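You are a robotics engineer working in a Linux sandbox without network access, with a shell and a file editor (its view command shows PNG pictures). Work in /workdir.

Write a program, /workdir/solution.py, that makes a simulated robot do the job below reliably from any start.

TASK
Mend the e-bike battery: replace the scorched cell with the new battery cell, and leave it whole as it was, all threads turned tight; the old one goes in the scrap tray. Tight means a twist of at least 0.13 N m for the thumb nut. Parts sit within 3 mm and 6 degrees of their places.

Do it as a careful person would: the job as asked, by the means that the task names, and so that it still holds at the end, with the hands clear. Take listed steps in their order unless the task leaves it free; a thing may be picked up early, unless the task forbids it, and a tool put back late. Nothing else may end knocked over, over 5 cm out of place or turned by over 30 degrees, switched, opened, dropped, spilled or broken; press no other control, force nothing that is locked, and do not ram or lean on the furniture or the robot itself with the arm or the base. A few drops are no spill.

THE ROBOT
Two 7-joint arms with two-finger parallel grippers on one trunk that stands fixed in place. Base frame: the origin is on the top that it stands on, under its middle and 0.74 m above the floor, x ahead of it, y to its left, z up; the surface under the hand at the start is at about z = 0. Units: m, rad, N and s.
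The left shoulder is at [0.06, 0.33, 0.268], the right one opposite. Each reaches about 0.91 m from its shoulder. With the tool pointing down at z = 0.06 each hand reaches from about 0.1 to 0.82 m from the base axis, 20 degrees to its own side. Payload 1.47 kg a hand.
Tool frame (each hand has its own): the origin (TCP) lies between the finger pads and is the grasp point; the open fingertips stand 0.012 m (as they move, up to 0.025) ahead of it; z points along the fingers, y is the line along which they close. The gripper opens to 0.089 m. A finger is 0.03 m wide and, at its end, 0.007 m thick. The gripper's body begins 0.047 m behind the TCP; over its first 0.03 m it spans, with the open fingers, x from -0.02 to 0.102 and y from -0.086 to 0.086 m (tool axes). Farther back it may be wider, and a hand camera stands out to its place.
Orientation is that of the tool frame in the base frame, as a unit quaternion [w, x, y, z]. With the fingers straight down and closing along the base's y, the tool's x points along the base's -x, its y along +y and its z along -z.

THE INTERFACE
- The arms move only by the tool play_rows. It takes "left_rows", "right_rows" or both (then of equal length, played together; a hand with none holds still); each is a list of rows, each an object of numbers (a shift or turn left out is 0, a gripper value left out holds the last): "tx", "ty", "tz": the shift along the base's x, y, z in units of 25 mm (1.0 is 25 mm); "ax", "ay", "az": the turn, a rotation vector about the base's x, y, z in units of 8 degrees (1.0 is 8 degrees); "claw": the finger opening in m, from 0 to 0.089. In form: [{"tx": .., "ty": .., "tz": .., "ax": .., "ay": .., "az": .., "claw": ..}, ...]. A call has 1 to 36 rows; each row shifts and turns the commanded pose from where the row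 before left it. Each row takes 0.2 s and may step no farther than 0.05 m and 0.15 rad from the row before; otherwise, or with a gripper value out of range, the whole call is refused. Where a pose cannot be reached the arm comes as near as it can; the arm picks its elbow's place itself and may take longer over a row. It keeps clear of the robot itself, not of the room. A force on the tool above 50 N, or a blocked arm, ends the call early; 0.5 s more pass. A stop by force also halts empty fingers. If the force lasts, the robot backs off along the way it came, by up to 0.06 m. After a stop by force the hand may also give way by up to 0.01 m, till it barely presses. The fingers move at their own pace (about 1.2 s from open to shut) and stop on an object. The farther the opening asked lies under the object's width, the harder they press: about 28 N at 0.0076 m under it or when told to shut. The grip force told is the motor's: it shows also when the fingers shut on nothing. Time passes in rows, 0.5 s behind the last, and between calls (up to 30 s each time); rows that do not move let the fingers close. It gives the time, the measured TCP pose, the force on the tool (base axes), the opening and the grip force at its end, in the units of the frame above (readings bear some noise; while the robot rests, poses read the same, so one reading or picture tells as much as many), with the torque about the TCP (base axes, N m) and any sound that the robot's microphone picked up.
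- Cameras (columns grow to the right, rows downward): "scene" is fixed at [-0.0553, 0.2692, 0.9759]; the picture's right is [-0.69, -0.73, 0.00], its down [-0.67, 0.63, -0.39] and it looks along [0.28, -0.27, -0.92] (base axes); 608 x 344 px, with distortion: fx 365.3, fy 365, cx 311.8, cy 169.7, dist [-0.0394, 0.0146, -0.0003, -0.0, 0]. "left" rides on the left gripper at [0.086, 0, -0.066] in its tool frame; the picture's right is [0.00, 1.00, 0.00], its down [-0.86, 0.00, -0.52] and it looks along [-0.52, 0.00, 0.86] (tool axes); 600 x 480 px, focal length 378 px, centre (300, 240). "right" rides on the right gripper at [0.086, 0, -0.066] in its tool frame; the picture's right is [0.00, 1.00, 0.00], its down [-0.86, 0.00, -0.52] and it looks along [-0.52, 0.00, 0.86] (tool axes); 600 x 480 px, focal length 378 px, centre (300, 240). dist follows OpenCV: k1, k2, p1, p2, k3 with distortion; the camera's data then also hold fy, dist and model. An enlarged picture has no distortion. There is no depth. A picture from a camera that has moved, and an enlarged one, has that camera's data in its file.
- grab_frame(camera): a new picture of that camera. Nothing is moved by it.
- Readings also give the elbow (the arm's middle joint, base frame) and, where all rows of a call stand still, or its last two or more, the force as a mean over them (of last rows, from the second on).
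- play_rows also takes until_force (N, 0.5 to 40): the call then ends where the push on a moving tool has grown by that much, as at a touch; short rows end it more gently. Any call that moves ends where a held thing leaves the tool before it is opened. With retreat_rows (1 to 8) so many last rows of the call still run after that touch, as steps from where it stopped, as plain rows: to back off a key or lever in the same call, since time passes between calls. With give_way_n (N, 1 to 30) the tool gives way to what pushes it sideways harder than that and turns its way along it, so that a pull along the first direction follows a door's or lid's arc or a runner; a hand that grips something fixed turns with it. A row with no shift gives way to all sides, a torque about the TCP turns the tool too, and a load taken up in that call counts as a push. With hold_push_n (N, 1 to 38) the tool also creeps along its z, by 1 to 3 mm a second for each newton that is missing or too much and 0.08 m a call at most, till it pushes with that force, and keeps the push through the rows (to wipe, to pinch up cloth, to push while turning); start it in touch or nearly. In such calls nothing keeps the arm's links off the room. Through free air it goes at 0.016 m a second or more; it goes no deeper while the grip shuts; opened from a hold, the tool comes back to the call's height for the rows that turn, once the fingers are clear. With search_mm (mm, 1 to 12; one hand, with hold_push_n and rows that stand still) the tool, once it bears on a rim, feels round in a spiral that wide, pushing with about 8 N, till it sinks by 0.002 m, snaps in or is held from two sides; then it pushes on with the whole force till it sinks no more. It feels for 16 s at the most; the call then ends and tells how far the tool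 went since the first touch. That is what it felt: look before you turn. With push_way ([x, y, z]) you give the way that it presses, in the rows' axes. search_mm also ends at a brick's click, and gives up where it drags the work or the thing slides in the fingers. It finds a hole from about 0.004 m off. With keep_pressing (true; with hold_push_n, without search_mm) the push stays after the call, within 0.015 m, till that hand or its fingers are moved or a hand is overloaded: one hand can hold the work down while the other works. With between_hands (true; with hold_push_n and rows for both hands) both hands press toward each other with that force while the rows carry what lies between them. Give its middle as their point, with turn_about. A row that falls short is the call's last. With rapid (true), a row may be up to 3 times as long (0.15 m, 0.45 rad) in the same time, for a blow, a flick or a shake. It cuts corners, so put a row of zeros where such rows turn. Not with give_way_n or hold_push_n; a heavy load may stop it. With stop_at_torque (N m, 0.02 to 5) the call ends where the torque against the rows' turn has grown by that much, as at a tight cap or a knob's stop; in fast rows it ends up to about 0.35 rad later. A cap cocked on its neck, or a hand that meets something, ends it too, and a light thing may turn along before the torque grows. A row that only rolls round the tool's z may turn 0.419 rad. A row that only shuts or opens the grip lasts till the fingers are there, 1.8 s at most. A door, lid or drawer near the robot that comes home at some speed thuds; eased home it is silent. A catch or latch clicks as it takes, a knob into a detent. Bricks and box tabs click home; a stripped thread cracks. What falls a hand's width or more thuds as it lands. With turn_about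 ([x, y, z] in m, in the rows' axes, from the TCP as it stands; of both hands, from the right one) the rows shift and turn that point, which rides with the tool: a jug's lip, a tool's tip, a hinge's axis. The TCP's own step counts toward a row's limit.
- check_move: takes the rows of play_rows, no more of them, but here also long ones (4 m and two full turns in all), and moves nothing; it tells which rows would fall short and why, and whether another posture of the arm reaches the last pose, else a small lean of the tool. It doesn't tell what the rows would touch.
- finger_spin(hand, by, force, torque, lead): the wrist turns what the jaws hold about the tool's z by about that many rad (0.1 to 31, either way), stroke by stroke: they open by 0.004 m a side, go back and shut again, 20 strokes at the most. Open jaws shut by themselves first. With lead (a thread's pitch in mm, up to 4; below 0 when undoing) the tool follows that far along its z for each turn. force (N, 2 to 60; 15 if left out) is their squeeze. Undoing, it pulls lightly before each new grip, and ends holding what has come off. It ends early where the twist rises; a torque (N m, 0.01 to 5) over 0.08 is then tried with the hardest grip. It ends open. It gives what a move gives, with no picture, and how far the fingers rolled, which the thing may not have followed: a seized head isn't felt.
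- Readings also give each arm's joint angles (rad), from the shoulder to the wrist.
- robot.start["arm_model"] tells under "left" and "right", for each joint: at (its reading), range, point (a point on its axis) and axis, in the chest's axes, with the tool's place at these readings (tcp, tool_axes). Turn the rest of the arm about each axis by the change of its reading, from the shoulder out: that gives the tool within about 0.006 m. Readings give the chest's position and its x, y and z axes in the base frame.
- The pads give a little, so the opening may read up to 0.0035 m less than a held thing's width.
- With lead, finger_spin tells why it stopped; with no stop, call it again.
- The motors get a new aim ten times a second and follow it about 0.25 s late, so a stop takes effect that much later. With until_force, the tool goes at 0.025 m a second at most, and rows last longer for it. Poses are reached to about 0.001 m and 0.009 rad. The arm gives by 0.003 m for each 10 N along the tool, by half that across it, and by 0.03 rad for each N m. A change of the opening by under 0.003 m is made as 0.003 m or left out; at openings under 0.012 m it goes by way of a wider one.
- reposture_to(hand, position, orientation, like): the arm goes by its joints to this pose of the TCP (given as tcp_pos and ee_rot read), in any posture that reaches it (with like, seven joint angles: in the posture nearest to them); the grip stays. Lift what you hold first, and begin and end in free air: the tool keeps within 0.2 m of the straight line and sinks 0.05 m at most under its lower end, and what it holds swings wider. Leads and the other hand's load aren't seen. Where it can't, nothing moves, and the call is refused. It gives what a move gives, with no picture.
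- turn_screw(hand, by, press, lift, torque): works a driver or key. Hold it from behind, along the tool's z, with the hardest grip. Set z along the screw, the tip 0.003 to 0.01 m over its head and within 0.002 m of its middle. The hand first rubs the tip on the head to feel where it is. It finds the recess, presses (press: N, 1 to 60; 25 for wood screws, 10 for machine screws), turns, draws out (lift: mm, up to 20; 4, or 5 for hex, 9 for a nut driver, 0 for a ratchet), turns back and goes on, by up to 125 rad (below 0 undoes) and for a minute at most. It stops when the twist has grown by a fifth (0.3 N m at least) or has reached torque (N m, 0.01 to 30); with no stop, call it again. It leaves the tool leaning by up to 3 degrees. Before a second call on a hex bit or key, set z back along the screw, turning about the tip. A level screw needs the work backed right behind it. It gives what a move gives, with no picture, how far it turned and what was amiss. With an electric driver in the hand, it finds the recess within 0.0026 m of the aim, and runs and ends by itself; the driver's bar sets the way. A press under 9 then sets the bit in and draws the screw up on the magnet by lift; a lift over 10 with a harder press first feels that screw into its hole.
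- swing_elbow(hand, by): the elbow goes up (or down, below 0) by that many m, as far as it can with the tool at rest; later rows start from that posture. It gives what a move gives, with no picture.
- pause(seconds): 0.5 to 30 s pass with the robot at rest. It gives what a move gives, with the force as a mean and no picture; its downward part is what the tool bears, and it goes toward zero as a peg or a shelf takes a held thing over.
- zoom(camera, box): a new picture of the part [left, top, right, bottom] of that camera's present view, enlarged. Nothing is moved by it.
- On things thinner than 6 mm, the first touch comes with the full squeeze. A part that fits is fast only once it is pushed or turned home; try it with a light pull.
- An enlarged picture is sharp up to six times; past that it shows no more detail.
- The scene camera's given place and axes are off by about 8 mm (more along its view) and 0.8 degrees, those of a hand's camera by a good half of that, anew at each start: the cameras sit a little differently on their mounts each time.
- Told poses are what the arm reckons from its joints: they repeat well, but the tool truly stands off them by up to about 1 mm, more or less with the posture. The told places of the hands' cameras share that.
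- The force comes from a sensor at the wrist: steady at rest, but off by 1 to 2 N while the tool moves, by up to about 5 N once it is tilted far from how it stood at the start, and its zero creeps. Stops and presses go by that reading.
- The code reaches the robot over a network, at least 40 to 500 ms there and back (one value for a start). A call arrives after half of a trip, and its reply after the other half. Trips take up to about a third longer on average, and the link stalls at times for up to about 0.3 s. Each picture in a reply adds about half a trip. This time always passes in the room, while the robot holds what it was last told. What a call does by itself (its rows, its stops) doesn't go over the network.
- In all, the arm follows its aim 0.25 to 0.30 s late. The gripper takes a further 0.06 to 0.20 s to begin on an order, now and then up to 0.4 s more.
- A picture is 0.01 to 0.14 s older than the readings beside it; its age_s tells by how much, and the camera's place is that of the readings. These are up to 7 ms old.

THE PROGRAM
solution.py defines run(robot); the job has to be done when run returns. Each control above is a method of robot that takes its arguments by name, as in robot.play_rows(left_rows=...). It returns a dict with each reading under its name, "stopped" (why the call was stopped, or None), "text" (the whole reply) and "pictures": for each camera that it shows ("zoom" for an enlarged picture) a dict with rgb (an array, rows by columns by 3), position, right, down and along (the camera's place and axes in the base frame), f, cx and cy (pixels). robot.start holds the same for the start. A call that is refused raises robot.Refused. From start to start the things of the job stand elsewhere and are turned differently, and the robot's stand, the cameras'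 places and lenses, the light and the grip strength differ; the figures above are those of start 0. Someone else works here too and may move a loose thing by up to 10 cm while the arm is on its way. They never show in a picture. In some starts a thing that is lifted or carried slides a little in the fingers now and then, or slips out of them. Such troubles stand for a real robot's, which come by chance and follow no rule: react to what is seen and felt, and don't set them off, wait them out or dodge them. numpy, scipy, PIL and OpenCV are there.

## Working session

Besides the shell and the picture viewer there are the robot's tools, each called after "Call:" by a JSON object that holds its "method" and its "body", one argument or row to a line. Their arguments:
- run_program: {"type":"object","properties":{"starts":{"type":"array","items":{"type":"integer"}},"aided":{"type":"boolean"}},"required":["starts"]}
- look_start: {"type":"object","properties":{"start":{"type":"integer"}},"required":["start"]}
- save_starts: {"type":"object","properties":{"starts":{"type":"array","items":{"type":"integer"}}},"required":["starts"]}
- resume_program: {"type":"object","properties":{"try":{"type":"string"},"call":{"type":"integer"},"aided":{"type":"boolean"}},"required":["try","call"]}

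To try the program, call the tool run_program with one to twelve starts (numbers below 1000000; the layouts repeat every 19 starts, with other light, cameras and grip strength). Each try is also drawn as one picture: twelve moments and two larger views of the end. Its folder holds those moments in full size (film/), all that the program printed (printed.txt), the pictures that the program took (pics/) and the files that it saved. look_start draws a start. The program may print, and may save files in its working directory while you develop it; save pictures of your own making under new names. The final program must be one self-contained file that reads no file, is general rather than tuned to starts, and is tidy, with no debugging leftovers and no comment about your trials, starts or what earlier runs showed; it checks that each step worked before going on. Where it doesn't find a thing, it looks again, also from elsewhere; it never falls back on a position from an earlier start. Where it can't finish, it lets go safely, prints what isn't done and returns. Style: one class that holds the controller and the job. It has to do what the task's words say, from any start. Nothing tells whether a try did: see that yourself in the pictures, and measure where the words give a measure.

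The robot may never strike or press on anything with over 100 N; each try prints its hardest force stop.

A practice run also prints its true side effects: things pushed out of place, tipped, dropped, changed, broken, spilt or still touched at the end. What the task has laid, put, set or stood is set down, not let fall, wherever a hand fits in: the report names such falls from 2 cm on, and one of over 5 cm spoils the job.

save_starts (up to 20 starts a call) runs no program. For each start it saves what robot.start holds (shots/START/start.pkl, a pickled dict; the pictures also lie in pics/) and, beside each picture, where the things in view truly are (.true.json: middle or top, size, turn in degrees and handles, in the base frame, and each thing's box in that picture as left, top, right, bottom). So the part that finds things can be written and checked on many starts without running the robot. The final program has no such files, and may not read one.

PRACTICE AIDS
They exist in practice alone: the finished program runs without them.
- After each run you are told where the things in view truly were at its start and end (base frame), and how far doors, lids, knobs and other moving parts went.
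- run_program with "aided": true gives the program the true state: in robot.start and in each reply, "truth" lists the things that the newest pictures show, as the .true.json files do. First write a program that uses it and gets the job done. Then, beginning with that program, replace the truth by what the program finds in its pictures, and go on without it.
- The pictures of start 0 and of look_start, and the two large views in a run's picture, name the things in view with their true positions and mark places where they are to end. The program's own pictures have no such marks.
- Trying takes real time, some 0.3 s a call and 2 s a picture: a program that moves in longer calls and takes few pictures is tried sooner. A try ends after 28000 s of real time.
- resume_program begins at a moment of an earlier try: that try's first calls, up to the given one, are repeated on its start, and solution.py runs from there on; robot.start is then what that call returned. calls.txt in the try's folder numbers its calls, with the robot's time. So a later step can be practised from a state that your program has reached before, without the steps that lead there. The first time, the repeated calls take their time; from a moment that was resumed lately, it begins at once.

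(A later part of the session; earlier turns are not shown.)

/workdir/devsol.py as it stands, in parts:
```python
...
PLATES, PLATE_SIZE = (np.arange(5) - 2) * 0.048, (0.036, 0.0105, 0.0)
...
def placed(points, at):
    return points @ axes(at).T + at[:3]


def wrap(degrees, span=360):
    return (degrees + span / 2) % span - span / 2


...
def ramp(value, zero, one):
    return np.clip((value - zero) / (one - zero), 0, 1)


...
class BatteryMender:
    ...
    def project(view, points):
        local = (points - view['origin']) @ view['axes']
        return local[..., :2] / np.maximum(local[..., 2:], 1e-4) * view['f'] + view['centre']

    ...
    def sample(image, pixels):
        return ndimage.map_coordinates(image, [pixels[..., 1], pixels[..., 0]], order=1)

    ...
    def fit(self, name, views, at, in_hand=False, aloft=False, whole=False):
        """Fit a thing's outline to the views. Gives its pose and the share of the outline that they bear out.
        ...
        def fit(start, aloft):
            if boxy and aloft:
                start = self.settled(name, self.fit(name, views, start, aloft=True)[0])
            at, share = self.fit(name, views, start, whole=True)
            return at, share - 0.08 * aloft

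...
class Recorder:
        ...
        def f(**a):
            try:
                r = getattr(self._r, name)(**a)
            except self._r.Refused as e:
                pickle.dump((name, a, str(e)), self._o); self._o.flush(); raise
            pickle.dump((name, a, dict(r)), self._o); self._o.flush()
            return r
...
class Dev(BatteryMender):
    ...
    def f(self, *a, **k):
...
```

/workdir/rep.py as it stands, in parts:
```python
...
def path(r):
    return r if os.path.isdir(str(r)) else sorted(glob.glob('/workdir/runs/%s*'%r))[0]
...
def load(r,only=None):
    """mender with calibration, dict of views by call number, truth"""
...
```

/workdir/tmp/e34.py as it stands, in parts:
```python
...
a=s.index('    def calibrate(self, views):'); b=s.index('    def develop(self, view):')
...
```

View /workdir/tmp/a.png

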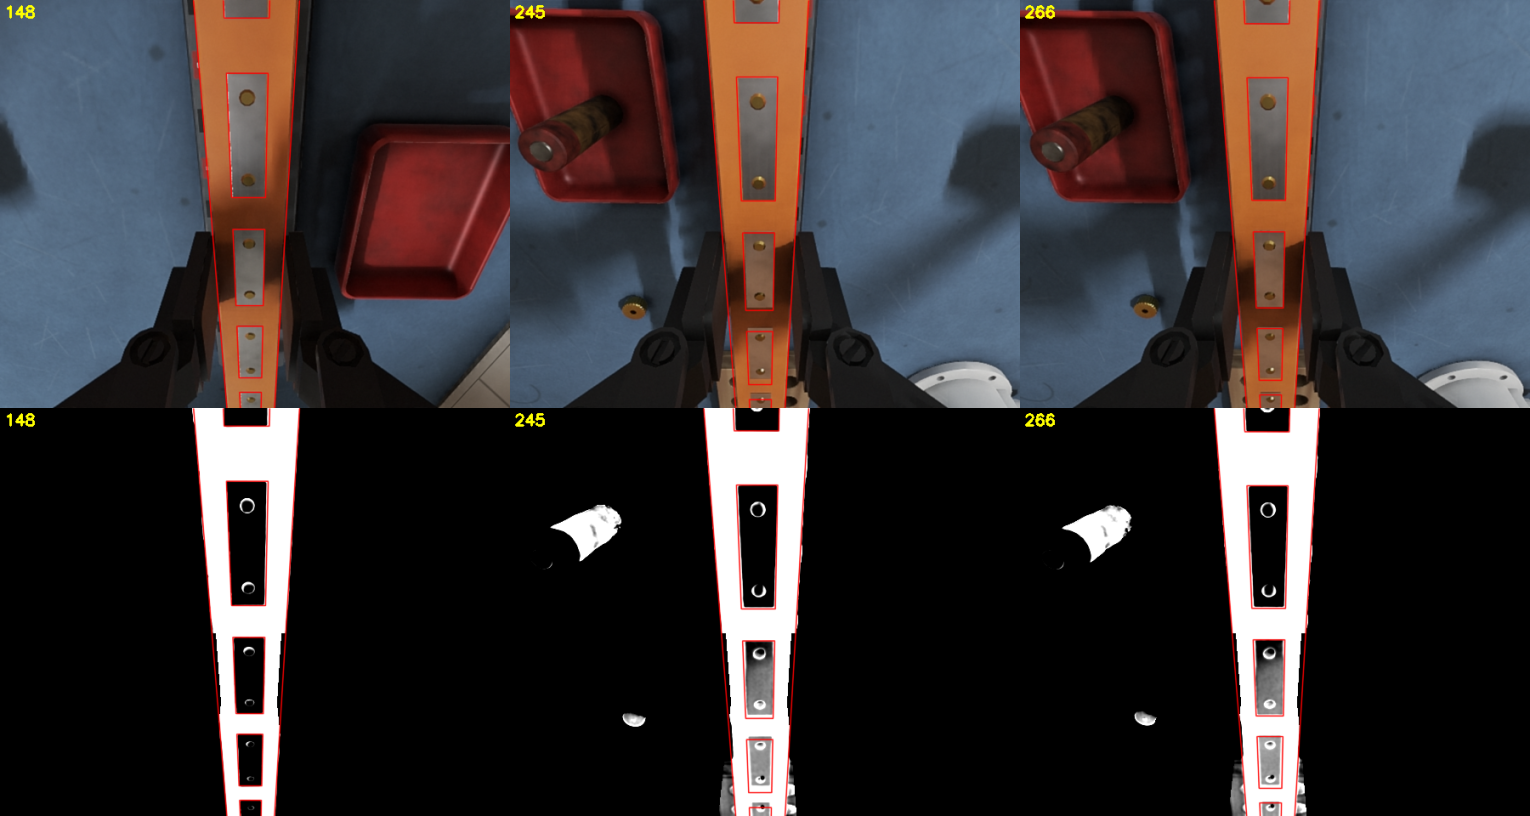

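```bash
cd /workdir && cat > tmp/q6.py <<'E'
import sys,re,glob; sys.path.insert(0,'/workdir')
from rep import *
import devsol
def omask(v,least):
    red,blue,light=np.moveaxis(v['tone'],-1,0); hue,depth=np.degrees(np.arctan2(blue+.17,red-.22)),np.hypot(blue+.17,red-.22)
    v['masks']['orange']=(v['free']*ramp(np.abs(wrap(hue+46)),22,14)*ramp(depth,least-.1,least+.1)).astype(np.float32); return depth
for d in sys.argv[1:]:
    L=[l for l in open(d+'/log.txt') if re.search(r'< fit bar \[<view \d+>\]',l)]
    def res(l):
        s=l.split(' = ')[1]; a=[float(x) for x in re.findall(r'-?\d+\.?\d*(?:e-?\d+)?',s)[:6]]; return np.array(a[:5]),a[5]
    best={}
    for l in L:
        n=int(re.search(r'view (\d+)',l)[1]); at,sh=res(l)
        if n not in best or sh>best[n][1]: best[n]=(at,sh)
    m,V=load(d,set(best)); 
    for n,(at,sh) in best.items():
        v=V[n]; inh=at[2]>.05; out=[]
        for least in (.4,.55,.7,.85):
            depth=omask(v,least); a,s=m.fit('bar',[v],at,in_hand=inh); dd=a-at
            out.append('%.2f(%.1f %.1f %.1f t%.1f)'%(s,*(dd[:3]*1000),a[4]))
        def dep(P):
            px=m.project(v,placed(np.array(P),at)); ok=m.sample(v['free'],px)>.99; return np.percentile(m.sample(depth,px)[ok],[3,50,97]).round(2).tolist() if ok.any() else None
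        print(d[-3:],n,'H' if inh else 'T',*out,dep([[x,y,.00425] for x in np.linspace(-.12,.12,40) for y in (-.0085,.0085)]),dep([[x+dx,0,.00425] for x in PLATES for dx in (-.005,0,.005)]))
E
python tmp/q6.py runs/065_start{350,351,352,353,354,355,356,357,358,359,360,361} runs/064_start{346,340,341} runs/063_start213
```

```text
350 140 H 0.98(-0.0 0.9 9.8 t4.0) 0.97(-0.0 0.5 7.5 t3.3) 0.95(-0.0 0.4 5.7 t3.2) 0.18(0.0 -7.2 -26.0 t-36.1) [0.79, 0.86, 0.92] [0.05, 0.05, 0.06]
350 143 H 0.99(-0.0 0.9 2.8 t1.2) 0.99(-0.0 0.7 2.5 t1.3) 0.86(0.0 -0.1 -0.2 t2.0) 0.01(-0.0 0.4 -21.8 t-2.0) [0.74, 0.82, 0.88] [0.02, 0.03, 0.06]
350 149 H 0.96(-0.0 0.0 0.0 t0.2) 0.84(0.0 -0.2 -0.5 t0.1) 0.43(0.0 -0.4 -2.9 t0.8) 0.03(0.1 -6.7 -7.7 t-1.6) [0.49, 0.74, 0.93] [0.02, 0.02, 0.03]
350 158 T 0.99(0.1 -0.0 0.0 t0.0) 0.69(-0.1 0.0 0.0 t0.0) 0.25(-0.0 -0.3 0.0 t0.0) 0.04(7.0 -7.1 0.0 t0.0) [0.51, 0.65, 0.91] [0.03, 0.07, 0.09]
350 223 T 0.98(-0.0 -0.0 0.0 t0.0) 0.88(-0.2 -0.2 0.0 t0.0) 0.60(-0.1 -0.1 0.0 t0.0) 0.18(-0.1 1.4 0.0 t0.0) [0.62, 0.82, 0.98] [0.03, 0.05, 0.07]
350 226 T 0.98(0.0 0.0 0.0 t0.0) 0.68(-0.2 0.1 0.0 t0.0) 0.25(-0.5 0.6 0.0 t0.0) 0.05(-3.6 2.8 0.0 t0.0) [0.51, 0.67, 0.9] [0.04, 0.07, 0.09]
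350 235 H 0.93(-0.0 0.0 0.0 t-0.1) 0.79(0.0 -0.2 -0.5 t-0.1) 0.39(0.0 -0.7 -2.5 t-0.4) 0.01(0.0 -3.7 -12.2 t11.6) [0.48, 0.74, 0.91] [0.01, 0.02, 0.03]
351 138 H 0.98(0.0 0.3 6.1 t3.0) 0.97(0.0 0.2 5.6 t3.1) 0.93(-0.0 -0.0 2.1 t2.4) 0.10(0.0 1.1 -20.9 t6.5) [0.76, 0.84, 0.9] [0.04, 0.06, 0.06]
351 141 H 0.99(0.0 0.4 1.8 t1.4) 0.97(0.0 0.3 1.2 t1.6) 0.73(-0.0 -0.5 -3.2 t1.9) 0.03(-0.0 -1.1 -39.6 t0.3) [0.67, 0.79, 0.89] [0.02, 0.04, 0.05]
351 147 H 0.98(0.0 0.0 0.0 t0.2) 0.74(-0.0 -0.0 -0.4 t0.5) 0.43(-0.0 -0.2 -1.1 t-0.1) 0.13(-0.0 -0.2 -6.5 t1.7) [0.48, 0.71, 0.96] [0.01, 0.02, 0.04]
351 155 T 0.98(-0.0 0.0 0.0 t0.0) 0.98(0.1 0.0 0.0 t0.0) 0.94(0.1 -0.1 0.0 t0.0) 0.12(1.1 3.0 0.0 t0.0) [0.78, 0.87, 0.91] [0.04, 0.06, 0.07]
351 315 T 0.98(-0.0 0.0 0.0 t0.0) 0.97(-0.0 0.1 0.0 t0.0) 0.94(0.0 0.3 0.0 t0.0) 0.01(3.8 3.4 0.0 t0.0) [0.77, 0.83, 0.89] [0.04, 0.05, 0.05]
351 318 T 0.98(-0.0 -0.0 0.0 t0.0) 0.96(0.0 -0.0 0.0 t0.0) 0.92(0.1 -0.2 0.0 t0.0) 0.10(2.6 -1.9 0.0 t0.0) [0.78, 0.86, 0.91] [0.04, 0.06, 0.07]
351 326 H 0.95(0.0 -0.1 -0.0 t0.2) 0.74(0.0 -0.1 -0.3 t0.6) 0.41(0.0 -0.2 -1.1 t0.2) 0.13(0.0 -0.6 -6.5 t2.5) [0.49, 0.71, 1.0] [0.02, 0.02, 0.03]
352 135 H 0.98(0.0 0.7 8.4 t3.4) 0.97(0.0 0.3 6.7 t3.1) 0.65(-0.0 -0.3 -8.1 t-0.9) 0.00(0.0 1.2 -46.2 t2.9) [0.69, 0.78, 0.83] [0.04, 0.04, 0.04]
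352 138 H 0.99(0.0 0.9 2.8 t1.5) 0.98(0.0 0.4 1.7 t1.5) 0.51(-0.0 -2.4 -10.3 t-5.6) 0.00(0.0 0.0 0.0 t0.0) [0.7, 0.75, 0.8] [0.03, 0.04, 0.06]
352 144 H 1.00(-0.0 -0.1 -0.1 t0.4) 0.98(-0.0 -0.2 -0.4 t0.6) 0.42(-0.0 -0.6 -1.7 t1.4) 0.09(-0.0 -6.9 -12.9 t6.2) [0.61, 0.72, 0.95] [0.01, 0.04, 0.06]
352 153 T 0.99(-0.0 -0.0 0.0 t0.0) 0.98(0.1 0.0 0.0 t0.0) 0.96(-0.1 -0.0 0.0 t0.0) 0.06(1.2 3.0 0.0 t0.0) [0.8, 0.86, 0.9] [0.05, 0.06, 0.07]
352 218 T 0.98(-0.0 0.0 0.0 t0.0) 0.97(0.0 0.0 0.0 t0.0) 0.97(0.1 0.1 0.0 t0.0) 0.10(-1.9 4.8 0.0 t0.0) [0.81, 0.87, 0.91] [0.07, 0.08, 0.09]
352 221 T 0.98(0.0 0.0 0.0 t0.0) 0.97(0.1 0.0 0.0 t0.0) 0.95(0.1 -0.0 0.0 t0.0) 0.04(1.7 3.1 0.0 t0.0) [0.81, 0.86, 0.9] [0.06, 0.07, 0.08]
352 232 T 0.96(0.0 -0.1 0.0 t0.0) 0.96(0.1 -0.0 0.0 t0.0) 0.91(-0.4 -0.3 0.0 t0.0) 0.04(0.2 -3.1 0.0 t0.0) [0.84, 0.86, 0.88] [0.06, 0.06, 0.07]
352 254 T 0.98(-0.0 0.1 0.0 t0.0) 0.98(-0.1 0.2 0.0 t0.0) 0.69(-0.0 0.4 0.0 t0.0) 0.12(1.6 0.1 0.0 t0.0) [0.75, 0.84, 0.88] [0.03, 0.04, 0.06]
352 258 T 1.00(0.0 0.0 0.0 t0.0) 0.99(0.1 0.0 0.0 t0.0) 0.98(0.2 0.2 0.0 t0.0) 0.13(1.4 2.4 0.0 t0.0) [0.8, 0.88, 0.92] [0.07, 0.08, 0.08]
352 261 T 0.99(-0.0 0.0 0.0 t0.0) 0.99(0.1 0.0 0.0 t0.0) 0.98(0.0 0.1 0.0 t0.0) 0.06(-1.6 7.6 0.0 t0.0) [0.8, 0.86, 0.9] [0.06, 0.07, 0.08]
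352 273 H 1.00(-0.0 -0.0 -0.0 t1.1) 0.95(-0.0 -0.2 -0.5 t1.2) 0.38(-0.0 -0.7 -1.7 t1.9) 0.07(-0.0 -6.7 -13.4 t8.0) [0.6, 0.73, 0.93] [0.02, 0.03, 0.05]
353 176 H 0.97(-0.0 0.6 8.0 t3.3) 0.97(-0.0 0.5 8.6 t3.8) 0.48(-0.0 0.8 6.6 t4.2) 0.02(-0.0 2.0 -31.7 t2.1) [0.66, 0.76, 0.88] [0.03, 0.04, 0.05]
353 179 H 0.98(0.0 0.7 2.2 t1.0) 0.98(0.0 0.6 2.2 t1.0) 0.75(-0.0 -0.8 -1.8 t1.5) 0.00(0.0 3.7 -40.2 t4.0) [0.72, 0.81, 0.87] [0.04, 0.05, 0.05]
353 185 H 0.98(0.0 0.0 -0.0 t0.5) 0.96(-0.0 -0.1 -0.2 t0.3) 0.57(-0.0 -0.5 -0.8 t-0.2) 0.11(-0.0 -4.6 -7.8 t4.3) [0.6, 0.79, 0.97] [0.03, 0.05, 0.07]
353 194 T 0.99(0.0 0.0 0.0 t0.0) 0.95(0.0 0.0 0.0 t0.0) 0.56(-0.2 0.0 0.0 t0.0) 0.02(10.5 0.3 0.0 t0.0) [0.65, 0.82, 0.88] [0.02, 0.04, 0.07]
353 284 T 0.98(0.0 0.0 0.0 t0.0) 0.98(0.1 0.1 0.0 t0.0) 0.92(0.3 0.4 0.0 t0.0) 0.45(1.1 0.8 0.0 t0.0) [0.86, 0.91, 0.95] [0.06, 0.08, 0.08]
353 287 T 0.98(-0.0 0.0 0.0 t0.0) 0.94(-0.1 0.1 0.0 t0.0) 0.51(-0.4 0.2 0.0 t0.0) 0.00(-1.5 16.5 0.0 t0.0) [0.64, 0.82, 0.88] [0.02, 0.04, 0.07]
353 295 H 0.97(-0.0 -0.1 -0.1 t0.6) 0.97(-0.0 -0.1 0.0 t0.5) 0.67(-0.0 -0.2 -0.3 t0.8) 0.10(-0.0 -4.7 -9.1 t7.3) [0.64, 0.78, 0.96] [0.04, 0.05, 0.06]
354 138 H 0.98(-0.0 0.5 6.2 t2.6) 0.97(-0.0 0.4 5.0 t2.3) 0.97(-0.0 0.3 3.1 t2.0) 0.21(0.0 -0.0 -2.9 t23.0) [0.8, 0.87, 0.94] [0.06, 0.06, 0.07]
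354 141 H 0.99(-0.0 0.9 3.0 t1.5) 0.99(-0.0 0.7 2.3 t1.5) 0.92(-0.0 0.2 0.5 t1.7) 0.23(-0.0 3.3 -36.2 t17.5) [0.76, 0.86, 0.93] [0.05, 0.06, 0.07]
354 147 H 0.97(0.0 -0.0 0.1 t0.2) 0.92(0.0 -0.1 -0.0 t-0.1) 0.60(0.0 -0.2 -0.9 t0.5) 0.31(0.0 -0.0 -0.8 t-0.3) [0.52, 0.78, 1.03] [0.05, 0.05, 0.06]
354 156 T 0.92(0.0 0.0 0.0 t0.0) 0.65(-0.1 0.1 0.0 t0.0) 0.36(0.0 -0.2 0.0 t0.0) 0.15(1.4 -0.6 0.0 t0.0) [0.43, 0.68, 0.94] [0.05, 0.08, 0.1]
354 248 T 0.98(-0.0 0.0 0.0 t0.0) 0.98(0.0 0.1 0.0 t0.0) 0.98(0.3 -0.0 0.0 t0.0) 0.64(1.1 1.2 0.0 t0.0) [0.88, 0.94, 1.01] [0.05, 0.08, 0.11]
354 251 T 0.99(0.0 0.0 0.0 t0.0) 0.83(0.0 0.1 0.0 t0.0) 0.51(0.1 -0.1 0.0 t0.0) 0.23(0.5 -0.5 0.0 t0.0) [0.53, 0.75, 0.98] [0.05, 0.08, 0.1]
354 260 H 0.89(0.0 -0.0 -0.1 t0.1) 0.86(0.0 -0.1 -0.1 t-0.1) 0.54(0.0 -0.3 0.2 t-1.4) 0.17(-0.0 0.5 -1.8 t0.6) [0.47, 0.79, 1.03] [0.05, 0.05, 0.06]
355 144 H 1.00(0.0 0.6 3.4 t0.6) 0.99(0.0 0.6 3.0 t0.4) 0.76(0.0 0.4 -0.5 t-0.4) 0.07(0.0 0.6 -44.0 t1.9) [0.75, 0.82, 0.9] [0.04, 0.06, 0.07]
355 147 H 0.99(0.0 0.5 2.0 t1.3) 0.99(0.0 0.3 1.3 t1.0) 0.83(-0.0 -0.9 -3.2 t0.7) 0.00(0.0 2.0 95.8 t-2.2) [0.75, 0.83, 0.87] [0.03, 0.06, 0.06]
355 153 H 0.99(-0.0 -0.1 -0.1 t0.4) 1.00(-0.0 -0.2 -0.1 t0.1) 0.76(-0.0 -0.3 -0.6 t0.6) 0.12(-0.0 -7.1 -10.1 t2.4) [0.69, 0.82, 1.01] [0.02, 0.04, 0.07]
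355 161 T 0.96(-0.0 0.0 0.0 t0.0) 0.96(0.1 -0.1 0.0 t0.0) 0.74(0.1 -0.5 0.0 t0.0) 0.03(2.1 10.1 0.0 t0.0) [0.73, 0.83, 0.88] [0.03, 0.05, 0.06]
355 164 T 0.98(0.0 0.0 0.0 t0.0) 0.99(0.3 0.0 0.0 t0.0) 0.65(-0.4 -0.3 0.0 t0.0) 0.04(8.9 -2.1 0.0 t0.0) [0.69, 0.78, 0.86] [0.05, 0.07, 0.14]
355 259 T 0.98(-0.0 -0.0 0.0 t0.0) 0.97(0.0 -0.0 0.0 t0.0) 0.77(0.4 0.3 0.0 t0.0) 0.03(-0.0 1.8 0.0 t0.0) [0.75, 0.83, 0.89] [0.05, 0.06, 0.06]
355 262 T 0.97(-0.0 0.0 0.0 t0.0) 0.96(0.1 -0.1 0.0 t0.0) 0.73(0.1 -0.6 0.0 t0.0) 0.02(2.1 10.2 0.0 t0.0) [0.73, 0.82, 0.88] [0.03, 0.05, 0.08]
355 270 H 0.91(0.0 0.1 0.1 t0.3) 0.90(0.0 0.1 0.4 t-0.0) 0.67(-0.0 -0.1 0.7 t-1.0) 0.15(-0.0 -3.5 -6.2 t4.0) [0.67, 0.8, 1.01] [0.03, 0.03, 0.08]
356 139 H 0.98(0.0 0.4 5.8 t2.4) 0.97(0.0 0.3 5.6 t2.6) 0.82(0.0 0.3 -0.9 t1.1) 0.00(0.0 1.5 -56.6 t3.0) [0.73, 0.81, 0.86] [0.05, 0.06, 0.06]
356 142 H 0.99(0.0 0.7 2.4 t0.6) 0.99(0.0 0.5 1.8 t0.8) 0.82(-0.0 -0.6 -4.7 t-0.6) 0.00(0.0 2.8 -10.3 t2.1) [0.74, 0.8, 0.85] [0.05, 0.06, 0.07]
356 148 H 0.99(-0.0 -0.0 -0.0 t-0.1) 1.00(-0.0 -0.1 -0.3 t-0.1) 0.70(-0.0 -0.4 -1.0 t-0.1) 0.15(-0.0 -3.8 -6.3 t0.5) [0.67, 0.79, 1.04] [0.03, 0.07, 0.09]
356 156 T 0.99(-0.0 0.1 0.0 t0.0) 0.98(0.3 0.1 0.0 t0.0) 0.60(0.6 0.5 0.0 t0.0) 0.01(1.7 7.6 0.0 t0.0) [0.7, 0.77, 0.84] [0.03, 0.05, 0.06]
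356 217 T 0.98(0.0 0.0 0.0 t0.0) 0.97(0.2 0.2 0.0 t0.0) 0.60(0.6 0.7 0.0 t0.0) 0.01(0.0 6.7 0.0 t0.0) [0.69, 0.78, 0.84] [0.04, 0.05, 0.06]
356 220 T 1.00(-0.0 0.0 0.0 t0.0) 0.99(0.3 0.0 0.0 t0.0) 0.64(0.7 0.3 0.0 t0.0) 0.01(7.1 7.6 0.0 t0.0) [0.7, 0.78, 0.84] [0.04, 0.05, 0.06]
356 227 T 0.99(-0.0 -0.0 0.0 t0.0) 0.99(0.2 -0.0 0.0 t0.0) 0.65(0.5 0.5 0.0 t0.0) 0.01(1.3 6.7 0.0 t0.0) [0.7, 0.78, 0.84] [0.04, 0.05, 0.07]
356 234 T 0.98(0.0 -0.0 0.0 t0.0) 0.98(0.2 -0.1 0.0 t0.0) 0.86(0.5 -0.5 0.0 t0.0) 0.15(0.7 -1.3 0.0 t0.0) [0.75, 0.84, 0.9] [0.06, 0.11, 0.17]
356 237 T 0.88(0.0 0.0 0.0 t0.0) 0.99(0.0 0.1 0.0 t0.0) 0.94(0.2 0.2 0.0 t0.0) 0.34(1.2 -0.2 0.0 t0.0) [0.74, 0.9, 0.94] [0.09, 0.22, 0.37]
356 245 H 0.49(0.0 -0.0 -0.5 t-0.7) 0.96(-0.0 0.0 -1.3 t-0.2) 0.96(-0.0 0.3 -1.7 t-0.4) 0.65(-0.0 1.9 -3.4 t-0.0) [0.79, 0.93, 1.06] [0.06, 0.39, 0.41]
356 251 T 0.99(0.0 -0.0 0.0 t0.0) 0.99(0.3 -0.0 0.0 t0.0) 0.65(0.6 -0.0 0.0 t0.0) 0.01(1.6 9.4 0.0 t0.0) [0.71, 0.79, 0.86] [0.04, 0.05, 0.07]
356 255 T 0.98(-0.0 -0.0 0.0 t0.0) 0.96(0.2 0.2 0.0 t0.0) 0.42(1.0 1.3 0.0 t0.0) 0.01(0.0 7.5 0.0 t0.0) [0.71, 0.74, 0.8] [0.04, 0.05, 0.05]
356 258 T 0.99(-0.0 0.0 0.0 t0.0) 0.99(0.2 0.1 0.0 t0.0) 0.68(0.5 -0.0 0.0 t0.0) 0.03(-0.2 5.6 0.0 t0.0) [0.71, 0.79, 0.86] [0.04, 0.05, 0.07]
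356 266 H 0.52(-0.0 -0.0 0.1 t-0.7) 0.98(0.0 0.0 -0.6 t-0.4) 0.99(0.0 0.3 -1.0 t-0.5) 0.64(0.0 1.8 -2.7 t-0.2) [0.79, 0.94, 1.06] [0.06, 0.39, 0.42]
357 138 H 1.00(0.0 0.7 3.2 t0.3) 0.99(0.0 0.6 2.6 t0.2) 0.70(0.0 1.0 0.9 t3.7) 0.00(0.0 1.8 -36.8 t0.4) [0.73, 0.8, 0.87] [0.04, 0.05, 0.06]
357 141 H 0.99(0.0 0.6 2.1 t0.6) 0.95(0.0 0.4 1.5 t0.8) 0.46(-0.0 -0.6 -6.4 t0.8) 0.00(0.0 0.0 0.0 t0.0) [0.62, 0.76, 0.86] [0.03, 0.03, 0.05]
357 147 H 0.78(-0.0 -0.0 -0.0 t-0.9) 0.48(-0.0 -0.1 0.6 t-1.7) 0.43(-0.0 -0.3 2.1 t-3.0) 0.03(-0.0 -5.2 -3.2 t-5.5) [0.38, 0.65, 0.95] [0.02, 0.03, 0.04]
357 155 T 0.99(0.0 0.0 0.0 t0.0) 0.99(0.2 0.0 0.0 t0.0) 0.76(0.2 0.5 0.0 t0.0) 0.10(-5.1 2.7 0.0 t0.0) [0.7, 0.8, 0.95] [0.03, 0.04, 0.05]
357 212 T 0.99(0.0 0.0 0.0 t0.0) 0.99(0.2 0.1 0.0 t0.0) 0.78(0.5 0.7 0.0 t0.0) 0.05(-10.3 3.4 0.0 t0.0) [0.74, 0.82, 0.87] [0.04, 0.05, 0.06]
357 215 T 0.99(0.0 0.0 0.0 t0.0) 0.99(0.2 -0.0 0.0 t0.0) 0.76(0.4 0.0 0.0 t0.0) 0.10(9.1 1.9 0.0 t0.0) [0.71, 0.79, 0.96] [0.03, 0.04, 0.06]
357 223 H 0.84(0.0 -0.1 -0.0 t-1.5) 0.61(0.0 -0.1 -1.0 t-0.6) 0.44(0.0 -0.3 -2.3 t-0.7) 0.08(0.0 -5.0 -2.4 t-7.1) [0.4, 0.66, 0.95] [0.02, 0.03, 0.04]
358 133 H 0.97(-0.0 0.8 6.1 t1.9) 0.97(-0.0 0.3 4.5 t1.9) 0.90(0.0 -1.0 -1.1 t1.1) 0.08(0.1 -18.4 -22.9 t18.6) [0.78, 0.86, 0.91] [0.05, 0.05, 0.06]
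358 136 H 0.99(-0.0 0.6 2.5 t1.1) 0.98(-0.0 0.4 1.8 t1.2) 0.93(0.0 -0.1 -0.4 t1.2) 0.02(-0.0 2.0 -36.3 t0.4) [0.76, 0.83, 0.89] [0.03, 0.05, 0.05]
358 142 H 0.92(-0.0 0.0 -0.0 t0.6) 0.82(0.0 -0.0 -0.2 t0.5) 0.39(0.0 -0.3 0.0 t-1.2) 0.19(0.0 -4.0 1.3 t-11.7) [0.49, 0.76, 1.08] [0.01, 0.02, 0.03]
358 150 T 0.55(-0.0 -0.0 0.0 t0.0) 0.37(0.0 0.1 0.0 t0.0) 0.18(0.0 0.4 0.0 t0.0) 0.01(0.1 5.2 0.0 t0.0) [0.31, 0.48, 0.87] [0.05, 0.07, 0.07]
358 153 T 0.96(-0.0 -0.0 0.0 t0.0) 0.63(0.0 -1.0 0.0 t0.0) 0.16(-0.3 -1.6 0.0 t0.0) 0.02(-4.2 -2.0 0.0 t0.0) [0.42, 0.66, 0.81] [0.04, 0.05, 0.07]
358 225 T 0.89(0.0 -0.0 0.0 t0.0) 0.65(0.4 0.0 0.0 t0.0) 0.31(0.8 -0.2 0.0 t0.0) 0.07(1.7 1.5 0.0 t0.0) [0.49, 0.68, 0.91] [0.05, 0.05, 0.06]
358 228 T 0.97(0.0 -0.0 0.0 t0.0) 0.65(0.2 -1.0 0.0 t0.0) 0.20(0.0 -1.8 0.0 t0.0) 0.02(-3.7 -4.6 0.0 t0.0) [0.43, 0.67, 0.82] [0.04, 0.05, 0.08]
358 233 T 0.57(-0.0 0.0 0.0 t0.0) 0.38(0.0 0.1 0.0 t0.0) 0.19(0.0 -0.8 0.0 t0.0) 0.02(2.0 -23.1 0.0 t0.0) [0.31, 0.49, 0.89] [0.05, 0.06, 0.07]
358 241 H 0.96(-0.0 0.0 0.1 t0.8) 0.83(0.0 -0.1 0.1 t0.4) 0.45(0.0 -0.2 -1.4 t0.7) 0.16(0.0 -3.7 -1.1 t-5.6) [0.51, 0.76, 1.06] [0.02, 0.02, 0.03]
359 136 H 0.97(-0.0 0.4 6.8 t3.1) 0.97(-0.0 0.4 6.3 t3.3) 0.42(-0.0 0.3 -13.9 t-2.8) 0.00(0.0 0.0 0.0 t0.0) [0.68, 0.76, 0.82] [0.04, 0.04, 0.05]
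359 139 H 0.99(-0.0 0.7 2.4 t1.4) 0.96(-0.0 0.3 1.2 t1.7) 0.18(0.0 -2.4 -11.0 t-1.1) 0.00(0.0 0.0 0.0 t0.0) [0.65, 0.73, 0.77] [0.02, 0.03, 0.03]
359 145 H 0.96(-0.0 0.0 0.0 t0.3) 0.68(0.0 -0.0 -0.5 t0.8) 0.26(0.0 -0.4 -2.5 t2.7) 0.04(0.0 -6.3 -4.5 t-5.4) [0.49, 0.69, 0.94] [0.01, 0.02, 0.03]
359 155 T 0.99(-0.0 0.1 0.0 t0.0) 0.96(0.0 -0.0 0.0 t0.0) 0.65(-0.0 -0.2 0.0 t0.0) 0.02(-3.0 8.6 0.0 t0.0) [0.69, 0.85, 0.89] [0.03, 0.04, 0.06]
359 236 T 0.98(0.0 -0.0 0.0 t0.0) 0.97(-0.0 0.1 0.0 t0.0) 0.83(-0.0 0.4 0.0 t0.0) 0.19(-2.5 0.7 0.0 t0.0) [0.8, 0.87, 0.99] [0.05, 0.07, 0.09]
359 239 T 0.98(-0.0 0.0 0.0 t0.0) 0.95(0.0 -0.0 0.0 t0.0) 0.66(-0.0 -0.2 0.0 t0.0) 0.08(-2.2 1.8 0.0 t0.0) [0.68, 0.85, 0.91] [0.02, 0.04, 0.07]
359 247 H 0.93(0.0 -0.1 -0.1 t0.9) 0.64(0.0 -0.3 -0.9 t1.0) 0.26(0.0 -1.1 -1.9 t-1.5) 0.03(0.0 -6.2 0.9 t-16.1) [0.49, 0.69, 0.94] [0.01, 0.02, 0.03]
360 139 H 0.98(0.0 0.9 10.6 t4.2) 0.97(0.0 0.7 9.9 t4.1) 0.80(0.0 0.6 3.7 t2.9) 0.01(-0.0 -15.9 -28.2 t5.1) [0.73, 0.8, 0.87] [0.04, 0.06, 0.06]
360 142 H 0.99(0.0 1.3 4.5 t2.0) 0.99(0.0 1.2 4.5 t2.3) 0.90(-0.0 -0.2 -0.7 t1.7) 0.00(0.0 4.4 -1.4 t13.3) [0.75, 0.81, 0.86] [0.04, 0.05, 0.05]
360 148 H 0.99(-0.0 0.0 -0.0 t0.6) 0.96(-0.0 0.0 -0.1 t0.7) 0.65(0.0 -0.2 -0.7 t1.2) 0.14(0.0 -3.1 -6.1 t3.1) [0.67, 0.81, 1.01] [0.03, 0.04, 0.06]
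360 152 H 0.99(0.0 0.7 2.0 t1.1) 0.98(0.0 0.7 2.0 t1.4) 0.81(-0.0 -0.1 -0.3 t1.8) 0.01(0.0 11.6 51.8 t-40.3) [0.75, 0.81, 0.86] [0.03, 0.04, 0.05]
360 156 H 0.97(0.0 0.9 10.6 t4.1) 0.97(0.0 0.8 10.2 t4.2) 0.77(0.0 0.6 4.9 t3.1) 0.00(0.0 0.8 -29.0 t2.7) [0.73, 0.81, 0.87] [0.05, 0.06, 0.06]
360 159 H 0.99(0.0 1.1 4.0 t1.9) 0.99(0.0 1.0 3.9 t2.2) 0.85(-0.0 -0.5 -2.5 t1.4) 0.00(0.0 3.6 -4.1 t0.9) [0.74, 0.8, 0.84] [0.04, 0.04, 0.05]
360 172 T 0.98(-0.0 0.1 0.0 t0.0) 0.96(0.1 -0.0 0.0 t0.0) 0.81(-0.1 -0.5 0.0 t0.0) 0.02(-4.3 11.0 0.0 t0.0) [0.73, 0.82, 0.88] [0.03, 0.03, 0.06]
360 252 T 0.98(-0.0 0.1 0.0 t0.0) 0.97(0.1 0.2 0.0 t0.0) 0.78(0.4 0.6 0.0 t0.0) 0.05(2.0 1.6 0.0 t0.0) [0.75, 0.83, 0.89] [0.04, 0.06, 0.07]
360 255 T 0.99(-0.0 -0.0 0.0 t0.0) 0.96(0.1 -0.1 0.0 t0.0) 0.78(0.0 -0.5 0.0 t0.0) 0.01(-4.2 9.9 0.0 t0.0) [0.73, 0.82, 0.88] [0.03, 0.03, 0.06]
360 263 H 0.99(0.0 -0.0 -0.1 t0.6) 0.98(0.0 -0.0 -0.2 t0.8) 0.68(0.0 -0.2 -0.8 t1.0) 0.15(0.0 -3.1 -4.9 t1.3) [0.68, 0.81, 1.01] [0.02, 0.04, 0.05]
361 136 H 0.98(-0.0 0.3 6.1 t2.9) 0.97(-0.0 0.3 5.3 t2.8) 0.85(-0.0 0.1 -1.8 t1.3) 0.02(-0.0 1.1 -41.1 t1.1) [0.75, 0.83, 0.9] [0.04, 0.05, 0.06]
361 139 H 0.99(-0.0 0.5 1.8 t1.1) 0.99(-0.0 0.2 1.3 t1.3) 0.66(0.0 -0.4 -2.4 t2.8) 0.00(-0.0 0.7 -38.3 t-2.6) [0.69, 0.79, 0.88] [0.02, 0.03, 0.04]
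361 145 H 0.91(-0.0 -0.0 0.0 t0.9) 0.69(-0.0 -0.1 -0.5 t1.4) 0.32(-0.0 -0.4 -2.5 t1.7) 0.11(-0.0 -4.8 1.2 t-12.8) [0.45, 0.72, 1.02] [0.01, 0.03, 0.05]
361 153 T 0.99(-0.0 0.0 0.0 t0.0) 0.98(0.1 -0.0 0.0 t0.0) 0.92(0.2 -0.1 0.0 t0.0) 0.13(-0.5 -0.2 0.0 t0.0) [0.77, 0.86, 0.96] [0.03, 0.05, 0.07]
361 259 T 0.98(0.0 -0.0 0.0 t0.0) 0.97(-0.2 0.1 0.0 t0.0) 0.80(-0.2 0.3 0.0 t0.0) 0.24(-1.3 0.6 0.0 t0.0) [0.74, 0.84, 1.08] [0.04, 0.07, 0.12]
361 262 T 0.99(0.0 -0.0 0.0 t0.0) 0.98(0.1 -0.1 0.0 t0.0) 0.93(0.3 -0.1 0.0 t0.0) 0.20(-0.0 -0.3 0.0 t0.0) [0.78, 0.86, 0.97] [0.03, 0.05, 0.06]
361 270 H 0.95(0.0 0.0 -0.0 t1.1) 0.70(-0.0 -0.0 -0.5 t1.4) 0.40(-0.0 -0.3 -2.1 t1.2) 0.05(-0.0 -4.6 2.6 t-14.0) [0.4, 0.7, 0.97] [0.01, 0.03, 0.05]
346 145 H 0.97(0.0 0.3 4.2 t1.9) 0.97(0.0 0.3 3.8 t1.8) 0.89(0.0 0.1 -1.7 t0.9) 0.06(0.0 1.7 -27.1 t4.5) [0.75, 0.83, 0.9] [0.04, 0.05, 0.07]
346 148 H 0.98(-0.0 0.7 2.2 t0.6) 0.99(-0.0 0.4 1.6 t0.6) 0.92(0.0 -0.6 -2.6 t0.2) 0.00(0.0 0.0 0.0 t0.0) [0.77, 0.83, 0.87] [0.05, 0.05, 0.06]
346 154 H 0.97(0.0 -0.0 -0.1 t0.0) 0.96(0.0 -0.1 -0.3 t-0.3) 0.54(0.0 -0.4 0.1 t-2.3) 0.13(0.0 -7.5 -11.2 t2.8) [0.56, 0.76, 1.0] [0.02, 0.06, 0.07]
346 165 T 0.99(-0.0 0.0 0.0 t0.0) 0.99(0.1 -0.0 0.0 t0.0) 0.85(0.1 -0.1 0.0 t0.0) 0.07(0.6 -1.0 0.0 t0.0) [0.74, 0.83, 0.91] [0.04, 0.06, 0.07]
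346 241 T 0.98(-0.0 0.0 0.0 t0.0) 0.98(-0.2 0.2 0.0 t0.0) 0.79(-0.3 0.4 0.0 t0.0) 0.26(0.2 0.6 0.0 t0.0) [0.71, 0.81, 1.01] [0.04, 0.07, 0.11]
346 244 T 0.99(-0.0 0.1 0.0 t0.0) 0.99(0.1 0.1 0.0 t0.0) 0.82(0.1 -0.1 0.0 t0.0) 0.06(1.8 -1.8 0.0 t0.0) [0.73, 0.82, 0.92] [0.03, 0.05, 0.07]
346 263 T 0.00(0.0 0.0 0.0 t0.0) 0.00(0.0 0.0 0.0 t0.0) 0.00(0.0 0.0 0.0 t0.0) 0.00(0.0 0.0 0.0 t0.0) [0.24, 0.28, 0.29] [0.27, 0.28, 0.29]
346 268 T 0.99(-0.0 -0.2 0.0 t0.0) 0.85(-0.1 0.1 0.0 t0.0) 0.52(-0.9 0.4 0.0 t0.0) 0.22(0.7 0.6 0.0 t0.0) [0.55, 0.75, 0.97] [0.02, 0.04, 0.11]
346 271 T 0.81(-0.1 0.1 0.0 t0.0) 0.79(0.0 0.1 0.0 t0.0) 0.46(-0.7 0.9 0.0 t0.0) 0.02(-3.9 8.0 0.0 t0.0) [0.1, 0.76, 0.88] [0.03, 0.04, 0.06]
346 274 T 0.93(0.0 0.0 0.0 t0.0) 0.86(0.2 0.3 0.0 t0.0) 0.33(-0.6 0.8 0.0 t0.0) 0.00(-5.8 0.1 0.0 t0.0) [0.39, 0.73, 0.87] [0.03, 0.04, 0.06]
346 282 H 0.72(-0.0 -0.4 -0.1 t-0.8) 0.30(0.0 2.3 13.2 t-6.8) 0.18(0.0 1.9 6.5 t-3.6) 0.09(0.0 1.6 2.4 t-1.9) [0.41, 0.54, 0.9] [0.04, 0.05, 0.07]
340 136 H 0.97(0.0 1.1 10.5 t4.0) 0.97(0.0 0.8 9.2 t3.8) 0.88(0.0 0.6 6.9 t3.7) 0.02(0.0 1.6 -15.8 t6.0) [0.76, 0.84, 0.89] [0.06, 0.07, 0.08]
340 139 H 0.99(-0.0 1.4 4.4 t1.7) 0.98(-0.0 1.2 4.0 t2.0) 0.73(-0.0 0.1 -0.8 t3.4) 0.00(0.0 0.0 0.0 t0.0) [0.71, 0.79, 0.84] [0.04, 0.06, 0.09]
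340 145 H 0.97(-0.0 -0.0 -0.0 t0.1) 0.89(-0.0 -0.2 -0.4 t0.1) 0.54(-0.0 -0.5 0.3 t-1.4) 0.10(-0.0 -3.8 -5.4 t0.8) [0.55, 0.79, 1.03] [0.04, 0.05, 0.05]
340 153 T 0.99(-0.0 0.0 0.0 t0.0) 0.98(0.0 -0.0 0.0 t0.0) 0.78(-0.1 -0.3 0.0 t0.0) 0.14(-2.3 1.8 0.0 t0.0) [0.71, 0.86, 0.91] [0.02, 0.06, 0.09]
340 235 T 0.98(-0.0 -0.0 0.0 t0.0) 0.98(-0.1 0.1 0.0 t0.0) 0.96(0.0 0.3 0.0 t0.0) 0.46(0.6 0.8 0.0 t0.0) [0.85, 0.93, 1.03] [0.08, 0.1, 0.11]
340 238 T 0.99(-0.0 0.0 0.0 t0.0) 0.98(0.1 -0.0 0.0 t0.0) 0.77(-0.1 -0.3 0.0 t0.0) 0.15(-2.3 1.5 0.0 t0.0) [0.71, 0.86, 0.93] [0.02, 0.06, 0.09]
340 246 H 0.99(-0.0 0.0 0.0 t-0.0) 0.92(0.0 -0.0 -0.2 t0.1) 0.54(0.0 -0.1 -1.2 t0.7) 0.13(0.0 -4.4 -7.3 t2.1) [0.57, 0.79, 1.03] [0.04, 0.05, 0.06]
341 139 H 0.97(-0.0 0.7 8.9 t3.6) 0.97(-0.0 0.6 7.5 t3.2) 0.74(-0.0 0.4 -3.9 t0.2) 0.00(-0.0 1.3 -48.8 t3.0) [0.7, 0.78, 0.83] [0.04, 0.05, 0.05]
341 142 H 0.99(-0.0 1.2 4.0 t1.7) 0.99(-0.0 1.0 3.4 t1.7) 0.79(0.0 -0.7 -4.7 t0.0) 0.00(-0.0 3.7 -16.4 t3.1) [0.72, 0.78, 0.84] [0.03, 0.04, 0.07]
341 148 H 0.96(-0.0 -0.1 0.0 t0.1) 0.99(-0.0 -0.3 -0.4 t0.0) 0.56(-0.0 -0.8 -0.9 t-1.3) 0.14(-0.0 -4.4 -6.5 t1.6) [0.66, 0.78, 1.03] [0.01, 0.03, 0.06]
341 156 T 0.99(-0.0 0.0 0.0 t0.0) 0.99(0.2 -0.0 0.0 t0.0) 0.82(0.0 -0.2 0.0 t0.0) 0.00(8.3 10.6 0.0 t0.0) [0.74, 0.79, 0.84] [0.04, 0.04, 0.08]
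341 215 T 0.98(0.0 0.1 0.0 t0.0) 0.98(0.1 0.2 0.0 t0.0) 0.82(0.4 0.6 0.0 t0.0) 0.00(-0.0 7.8 0.0 t0.0) [0.73, 0.81, 0.86] [0.04, 0.05, 0.05]
341 218 T 0.99(0.0 0.0 0.0 t0.0) 0.98(0.2 0.0 0.0 t0.0) 0.82(0.1 -0.2 0.0 t0.0) 0.00(8.3 9.7 0.0 t0.0) [0.73, 0.8, 0.84] [0.04, 0.04, 0.08]
341 226 H 0.96(-0.0 -0.0 -0.1 t-0.1) 0.99(-0.0 -0.2 -0.3 t-0.1) 0.55(-0.0 -0.7 -0.8 t-1.4) 0.13(-0.0 -4.6 -6.7 t0.8) [0.67, 0.78, 1.0] [0.02, 0.03, 0.05]
213 144 H 0.97(0.0 0.7 8.4 t3.5) 0.97(0.0 0.6 7.1 t3.2) 0.94(0.0 0.3 3.1 t2.3) 0.15(0.0 0.2 -13.0 t21.2) [0.79, 0.85, 0.94] [0.05, 0.07, 0.07]
213 147 H 0.98(-0.0 1.0 3.3 t1.4) 0.98(-0.0 0.8 2.8 t1.4) 0.94(0.0 -0.1 0.0 t1.6) 0.10(0.0 -33.0 -53.6 t13.3) [0.8, 0.85, 0.9] [0.03, 0.07, 0.08]
213 153 H 1.00(0.0 -0.1 -0.1 t0.3) 1.00(0.0 -0.2 -0.3 t0.2) 0.87(0.0 -0.5 -0.6 t-0.4) 0.22(0.0 -3.6 -4.8 t-0.1) [0.73, 0.84, 1.02] [0.04, 0.06, 0.08]
213 164 T 0.99(0.0 -0.0 0.0 t0.0) 0.99(0.1 -0.0 0.0 t0.0) 0.85(0.1 0.0 0.0 t0.0) 0.25(0.1 -0.5 0.0 t0.0) [0.73, 0.84, 0.96] [0.03, 0.05, 0.08]
213 222 T 0.99(-0.0 -0.0 0.0 t0.0) 0.99(0.1 -0.1 0.0 t0.0) 0.93(0.2 -0.0 0.0 t0.0) 0.23(0.1 -0.0 0.0 t0.0) [0.77, 0.85, 1.01] [0.05, 0.07, 0.11]
213 225 T 0.99(-0.0 0.1 0.0 t0.0) 0.98(0.1 0.0 0.0 t0.0) 0.90(0.2 0.0 0.0 t0.0) 0.17(1.2 -0.9 0.0 t0.0) [0.75, 0.84, 0.97] [0.04, 0.06, 0.09]
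213 235 T 0.55(0.0 0.0 0.0 t0.0) 0.47(0.0 1.1 0.0 t0.0) 0.29(-0.6 3.0 0.0 t0.0) 0.12(-1.6 0.2 0.0 t0.0) [0.56, 0.73, 1.02] [0.61, 0.71, 1.03]
213 238 T 0.59(-0.0 -0.0 0.0 t-0.7) 0.55(-0.2 -0.9 0.0 t-0.7) 0.45(-1.4 -2.0 0.0 t-0.7) 0.22(-4.8 -6.2 0.0 t-0.7) [0.59, 0.83, 1.02] [0.64, 0.84, 1.03]
213 242 T 0.53(0.0 0.0 0.0 t0.0) 0.53(0.3 0.7 0.0 t0.0) 0.52(0.5 2.2 0.0 t0.0) 0.12(-2.5 8.2 0.0 t0.0) [0.78, 0.85, 1.01] [0.82, 0.84, 1.01]
213 245 T 0.53(0.0 0.1 0.0 t0.0) 0.53(0.2 0.9 0.0 t0.0) 0.49(0.5 2.5 0.0 t0.0) 0.14(-1.0 8.4 0.0 t0.0) [0.76, 0.85, 0.98] [0.81, 0.85, 0.98]
213 253 H 0.39(-0.0 0.0 -0.1 t2.3) 0.40(0.0 -0.1 -1.1 t2.9) 0.29(-0.0 0.2 -3.0 t2.9) 0.12(0.0 -4.1 -4.4 t2.2) [0.56, 0.81, 0.98] [0.57, 0.76, 0.92]
213 259 T 0.53(-0.0 -0.0 0.0 t-0.0) 0.52(0.1 0.6 0.0 t-0.0) 0.52(0.1 1.3 0.0 t-0.0) 0.23(-1.5 4.1 0.0 t-0.0) [0.83, 0.91, 0.97] [0.88, 0.91, 0.97]
213 263 T 0.58(-0.0 0.0 0.0 t0.0) 0.57(-0.1 0.5 0.0 t0.0) 0.57(-0.2 1.1 0.0 t0.0) 0.21(0.1 4.9 0.0 t0.0) [0.81, 0.9, 1.05] [0.85, 0.93, 1.05]
213 266 T 0.53(-0.0 0.1 0.0 t0.0) 0.53(0.1 0.8 0.0 t0.0) 0.51(0.2 1.7 0.0 t0.0) 0.27(-1.3 5.0 0.0 t0.0) [0.83, 0.91, 0.98] [0.87, 0.9, 0.99]
213 274 H 0.39(-0.0 0.0 0.1 t2.3) 0.40(0.0 -0.4 -1.1 t2.9) 0.30(0.0 -0.3 -3.7 t3.6) 0.13(0.0 -3.3 -4.6 t1.5) [0.55, 0.81, 1.02] [0.58, 0.76, 0.93]
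213 280 T 0.53(0.0 0.1 0.0 t0.0) 0.53(0.1 0.9 0.0 t0.0) 0.52(0.3 1.6 0.0 t0.0) 0.19(-1.5 7.1 0.0 t0.0) [0.82, 0.9, 0.97] [0.86, 0.9, 0.94]
213 284 T 0.57(0.0 0.0 0.0 t0.0) 0.57(-0.1 0.5 0.0 t0.0) 0.56(-0.3 1.2 0.0 t0.0) 0.21(-0.1 4.9 0.0 t0.0) [0.81, 0.91, 1.05] [0.83, 0.92, 1.02]
213 287 T 0.53(0.0 0.0 0.0 t0.0) 0.53(0.2 0.8 0.0 t0.0) 0.52(0.3 1.5 0.0 t0.0) 0.23(-1.1 7.0 0.0 t0.0) [0.83, 0.91, 0.99] [0.87, 0.91, 0.98]
213 295 H 0.38(0.0 0.0 -0.0 t2.3) 0.37(-0.0 -0.2 -1.2 t2.9) 0.28(-0.0 -0.3 -4.2 t3.9) 0.12(-0.0 -3.3 -5.5 t4.0) [0.55, 0.81, 1.0] [0.57, 0.75, 0.92]
213 301 T 0.53(0.0 -0.1 0.0 t-0.4) 0.52(0.1 0.6 0.0 t-0.4) 0.53(0.2 1.3 0.0 t-0.4) 0.21(-1.6 4.4 0.0 t-0.4) [0.82, 0.89, 0.97] [0.86, 0.9, 0.96]
```

```bash
cd /workdir && cat > tmp/q6.py <<'E'
import sys,re,glob; sys.path.insert(0,'/workdir')
from rep import *
def omask(v,k,lo,w):
    red,blue,light=np.moveaxis(v['tone'],-1,0); hue,depth=np.degrees(np.arctan2(blue+.17,red-.22)),np.hypot(blue+.17,red-.22)
    h=ramp(np.abs(wrap(hue+46)),22,14); least=np.maximum(k*ndimage.maximum_filter(depth*(h if w>0 else 1),abs(w)),lo)
    v['masks']['orange']=(v['free']*h*ramp(depth,least-.1,least+.1)).astype(np.float32)
VAR=[(0,.4,3),(.5,.25,31),(.55,.25,31),(.55,.25,-31),(.55,.25,-21),(.6,.22,-21)]; R=[]
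for d in sys.argv[1:]:
    L=[l for l in open(d+'/log.txt') if re.search(r'< fit bar \[<view \d+>\]',l)]
    def res(l):
        s=l.split(' = ')[1]; a=[float(x) for x in re.findall(r'-?\d+\.?\d*(?:e-?\d+)?',s)[:6]]; return np.array(a[:5]),a[5]
    best={}
    for l in L:
        n=int(re.search(r'view (\d+)',l)[1]); at,sh=res(l)
        if sh>.3 and (n not in best or sh>best[n][1]): best[n]=(at,sh)
    m,V=load(d,set(best)); 
    for n,(at,sh) in best.items():
        v=V[n]; inh=bool(v['width']<.03); out=[]
        for var in VAR:
            omask(v,*var); a,s=m.fit('bar',[v],at,in_hand=inh); out.append([s,*((a-at)[:3]*1000),a[4]])
        R.append((d[-3:],n,inh,np.array(out)))
for d,n,inh,o in R:
    if o[:,0].min()<.86: print(d,n,'H' if inh else 'T',o[:,0].round(2),o[:,4].round(1) if inh else '')
for inh in (True,False):
    A=np.array([o for d,n,h,o in R if h==inh]); print(inh,len(A),'share',A[:,:,0].mean(0).round(3),'|dx|',np.abs(A[:,:,1]).mean(0).round(2),'|dy|',np.abs(A[:,:,2]).mean(0).round(2),'dz',A[:,:,3].mean(0).round(2),'tilt',A[:,:,4].mean(0).round(2),A[:,:,4].std(0).round(2))
E
python tmp/q6.py runs/065_start{350,351,354,356,357,358,359,360,361} runs/064_start{346,340,342,348}
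```

```text
350 235 H [0.93 0.91 0.86 0.84 0.88 0.89] [-0.1 -0.1 -0.1 -0.1 -0.1 -0.2]
356 217 T [0.98 0.89 0.86 0.85 0.95 0.94] 
356 245 H [0.49 0.86 0.94 0.94 0.94 0.97] [-0.7 -0.2 -0.1 -0.1 -0.1 -0.1]
356 255 T [0.98 0.86 0.86 0.86 0.94 0.94] 
356 266 H [0.52 0.83 0.95 0.95 0.95 0.98] [-0.7 -0.3 -0.3 -0.3 -0.3 -0.3]
357 147 H [0.78 0.76 0.74 0.74 0.81 0.81] [-0.9 -0.4 -0.5 -0.5 -0.5 -0.5]
357 223 H [0.84 0.81 0.81 0.81 0.87 0.87] [-1.5 -1.2 -1.2 -1.2 -1.2 -1.2]
358 233 T [0.57 0.89 0.89 0.88 0.91 0.93] 
359 236 T [0.98 0.86 0.86 0.86 0.94 0.93] 
360 252 T [0.98 0.9  0.86 0.86 0.94 0.93] 
361 145 H [0.91 0.85 0.84 0.84 0.88 0.88] [0.9 0.8 0.8 0.8 0.8 0.8]
361 259 T [0.98 0.94 0.88 0.86 0.94 0.93] 
361 270 H [0.95 0.92 0.85 0.83 0.91 0.9 ] [1.1 1.  1.  1.  1.  1. ]
346 271 T [0.81 0.78 0.73 0.73 0.76 0.75] 
346 282 H [0.72 0.88 0.89 0.89 0.88 0.89] [-0.8 -0.6 -0.6 -0.6 -0.6 -0.6]
348 383 T [0.98 0.92 0.92 0.86 0.94 0.93] 
True 27 share [0.908 0.933 0.936 0.926 0.942 0.943] |dx| [0. 0. 0. 0. 0. 0.] |dy| [0.04 0.12 0.14 0.14 0.14 0.16] dz [-0.03 -0.07 -0.12 -0.12 -0.12 -0.19] tilt [0.13 0.16 0.14 0.14 0.14 0.11] [0.63 0.52 0.52 0.52 0.52 0.53]
False 77 share [0.974 0.957 0.946 0.938 0.963 0.956] |dx| [0.02 0.05 0.06 0.07 0.05 0.08] |dy| [0.03 0.05 0.06 0.06 0.06 0.07] dz [0. 0. 0. 0. 0. 0.] tilt [0. 0. 0. 0. 0. 0.] [0. 0. 0. 0. 0. 0.]
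```

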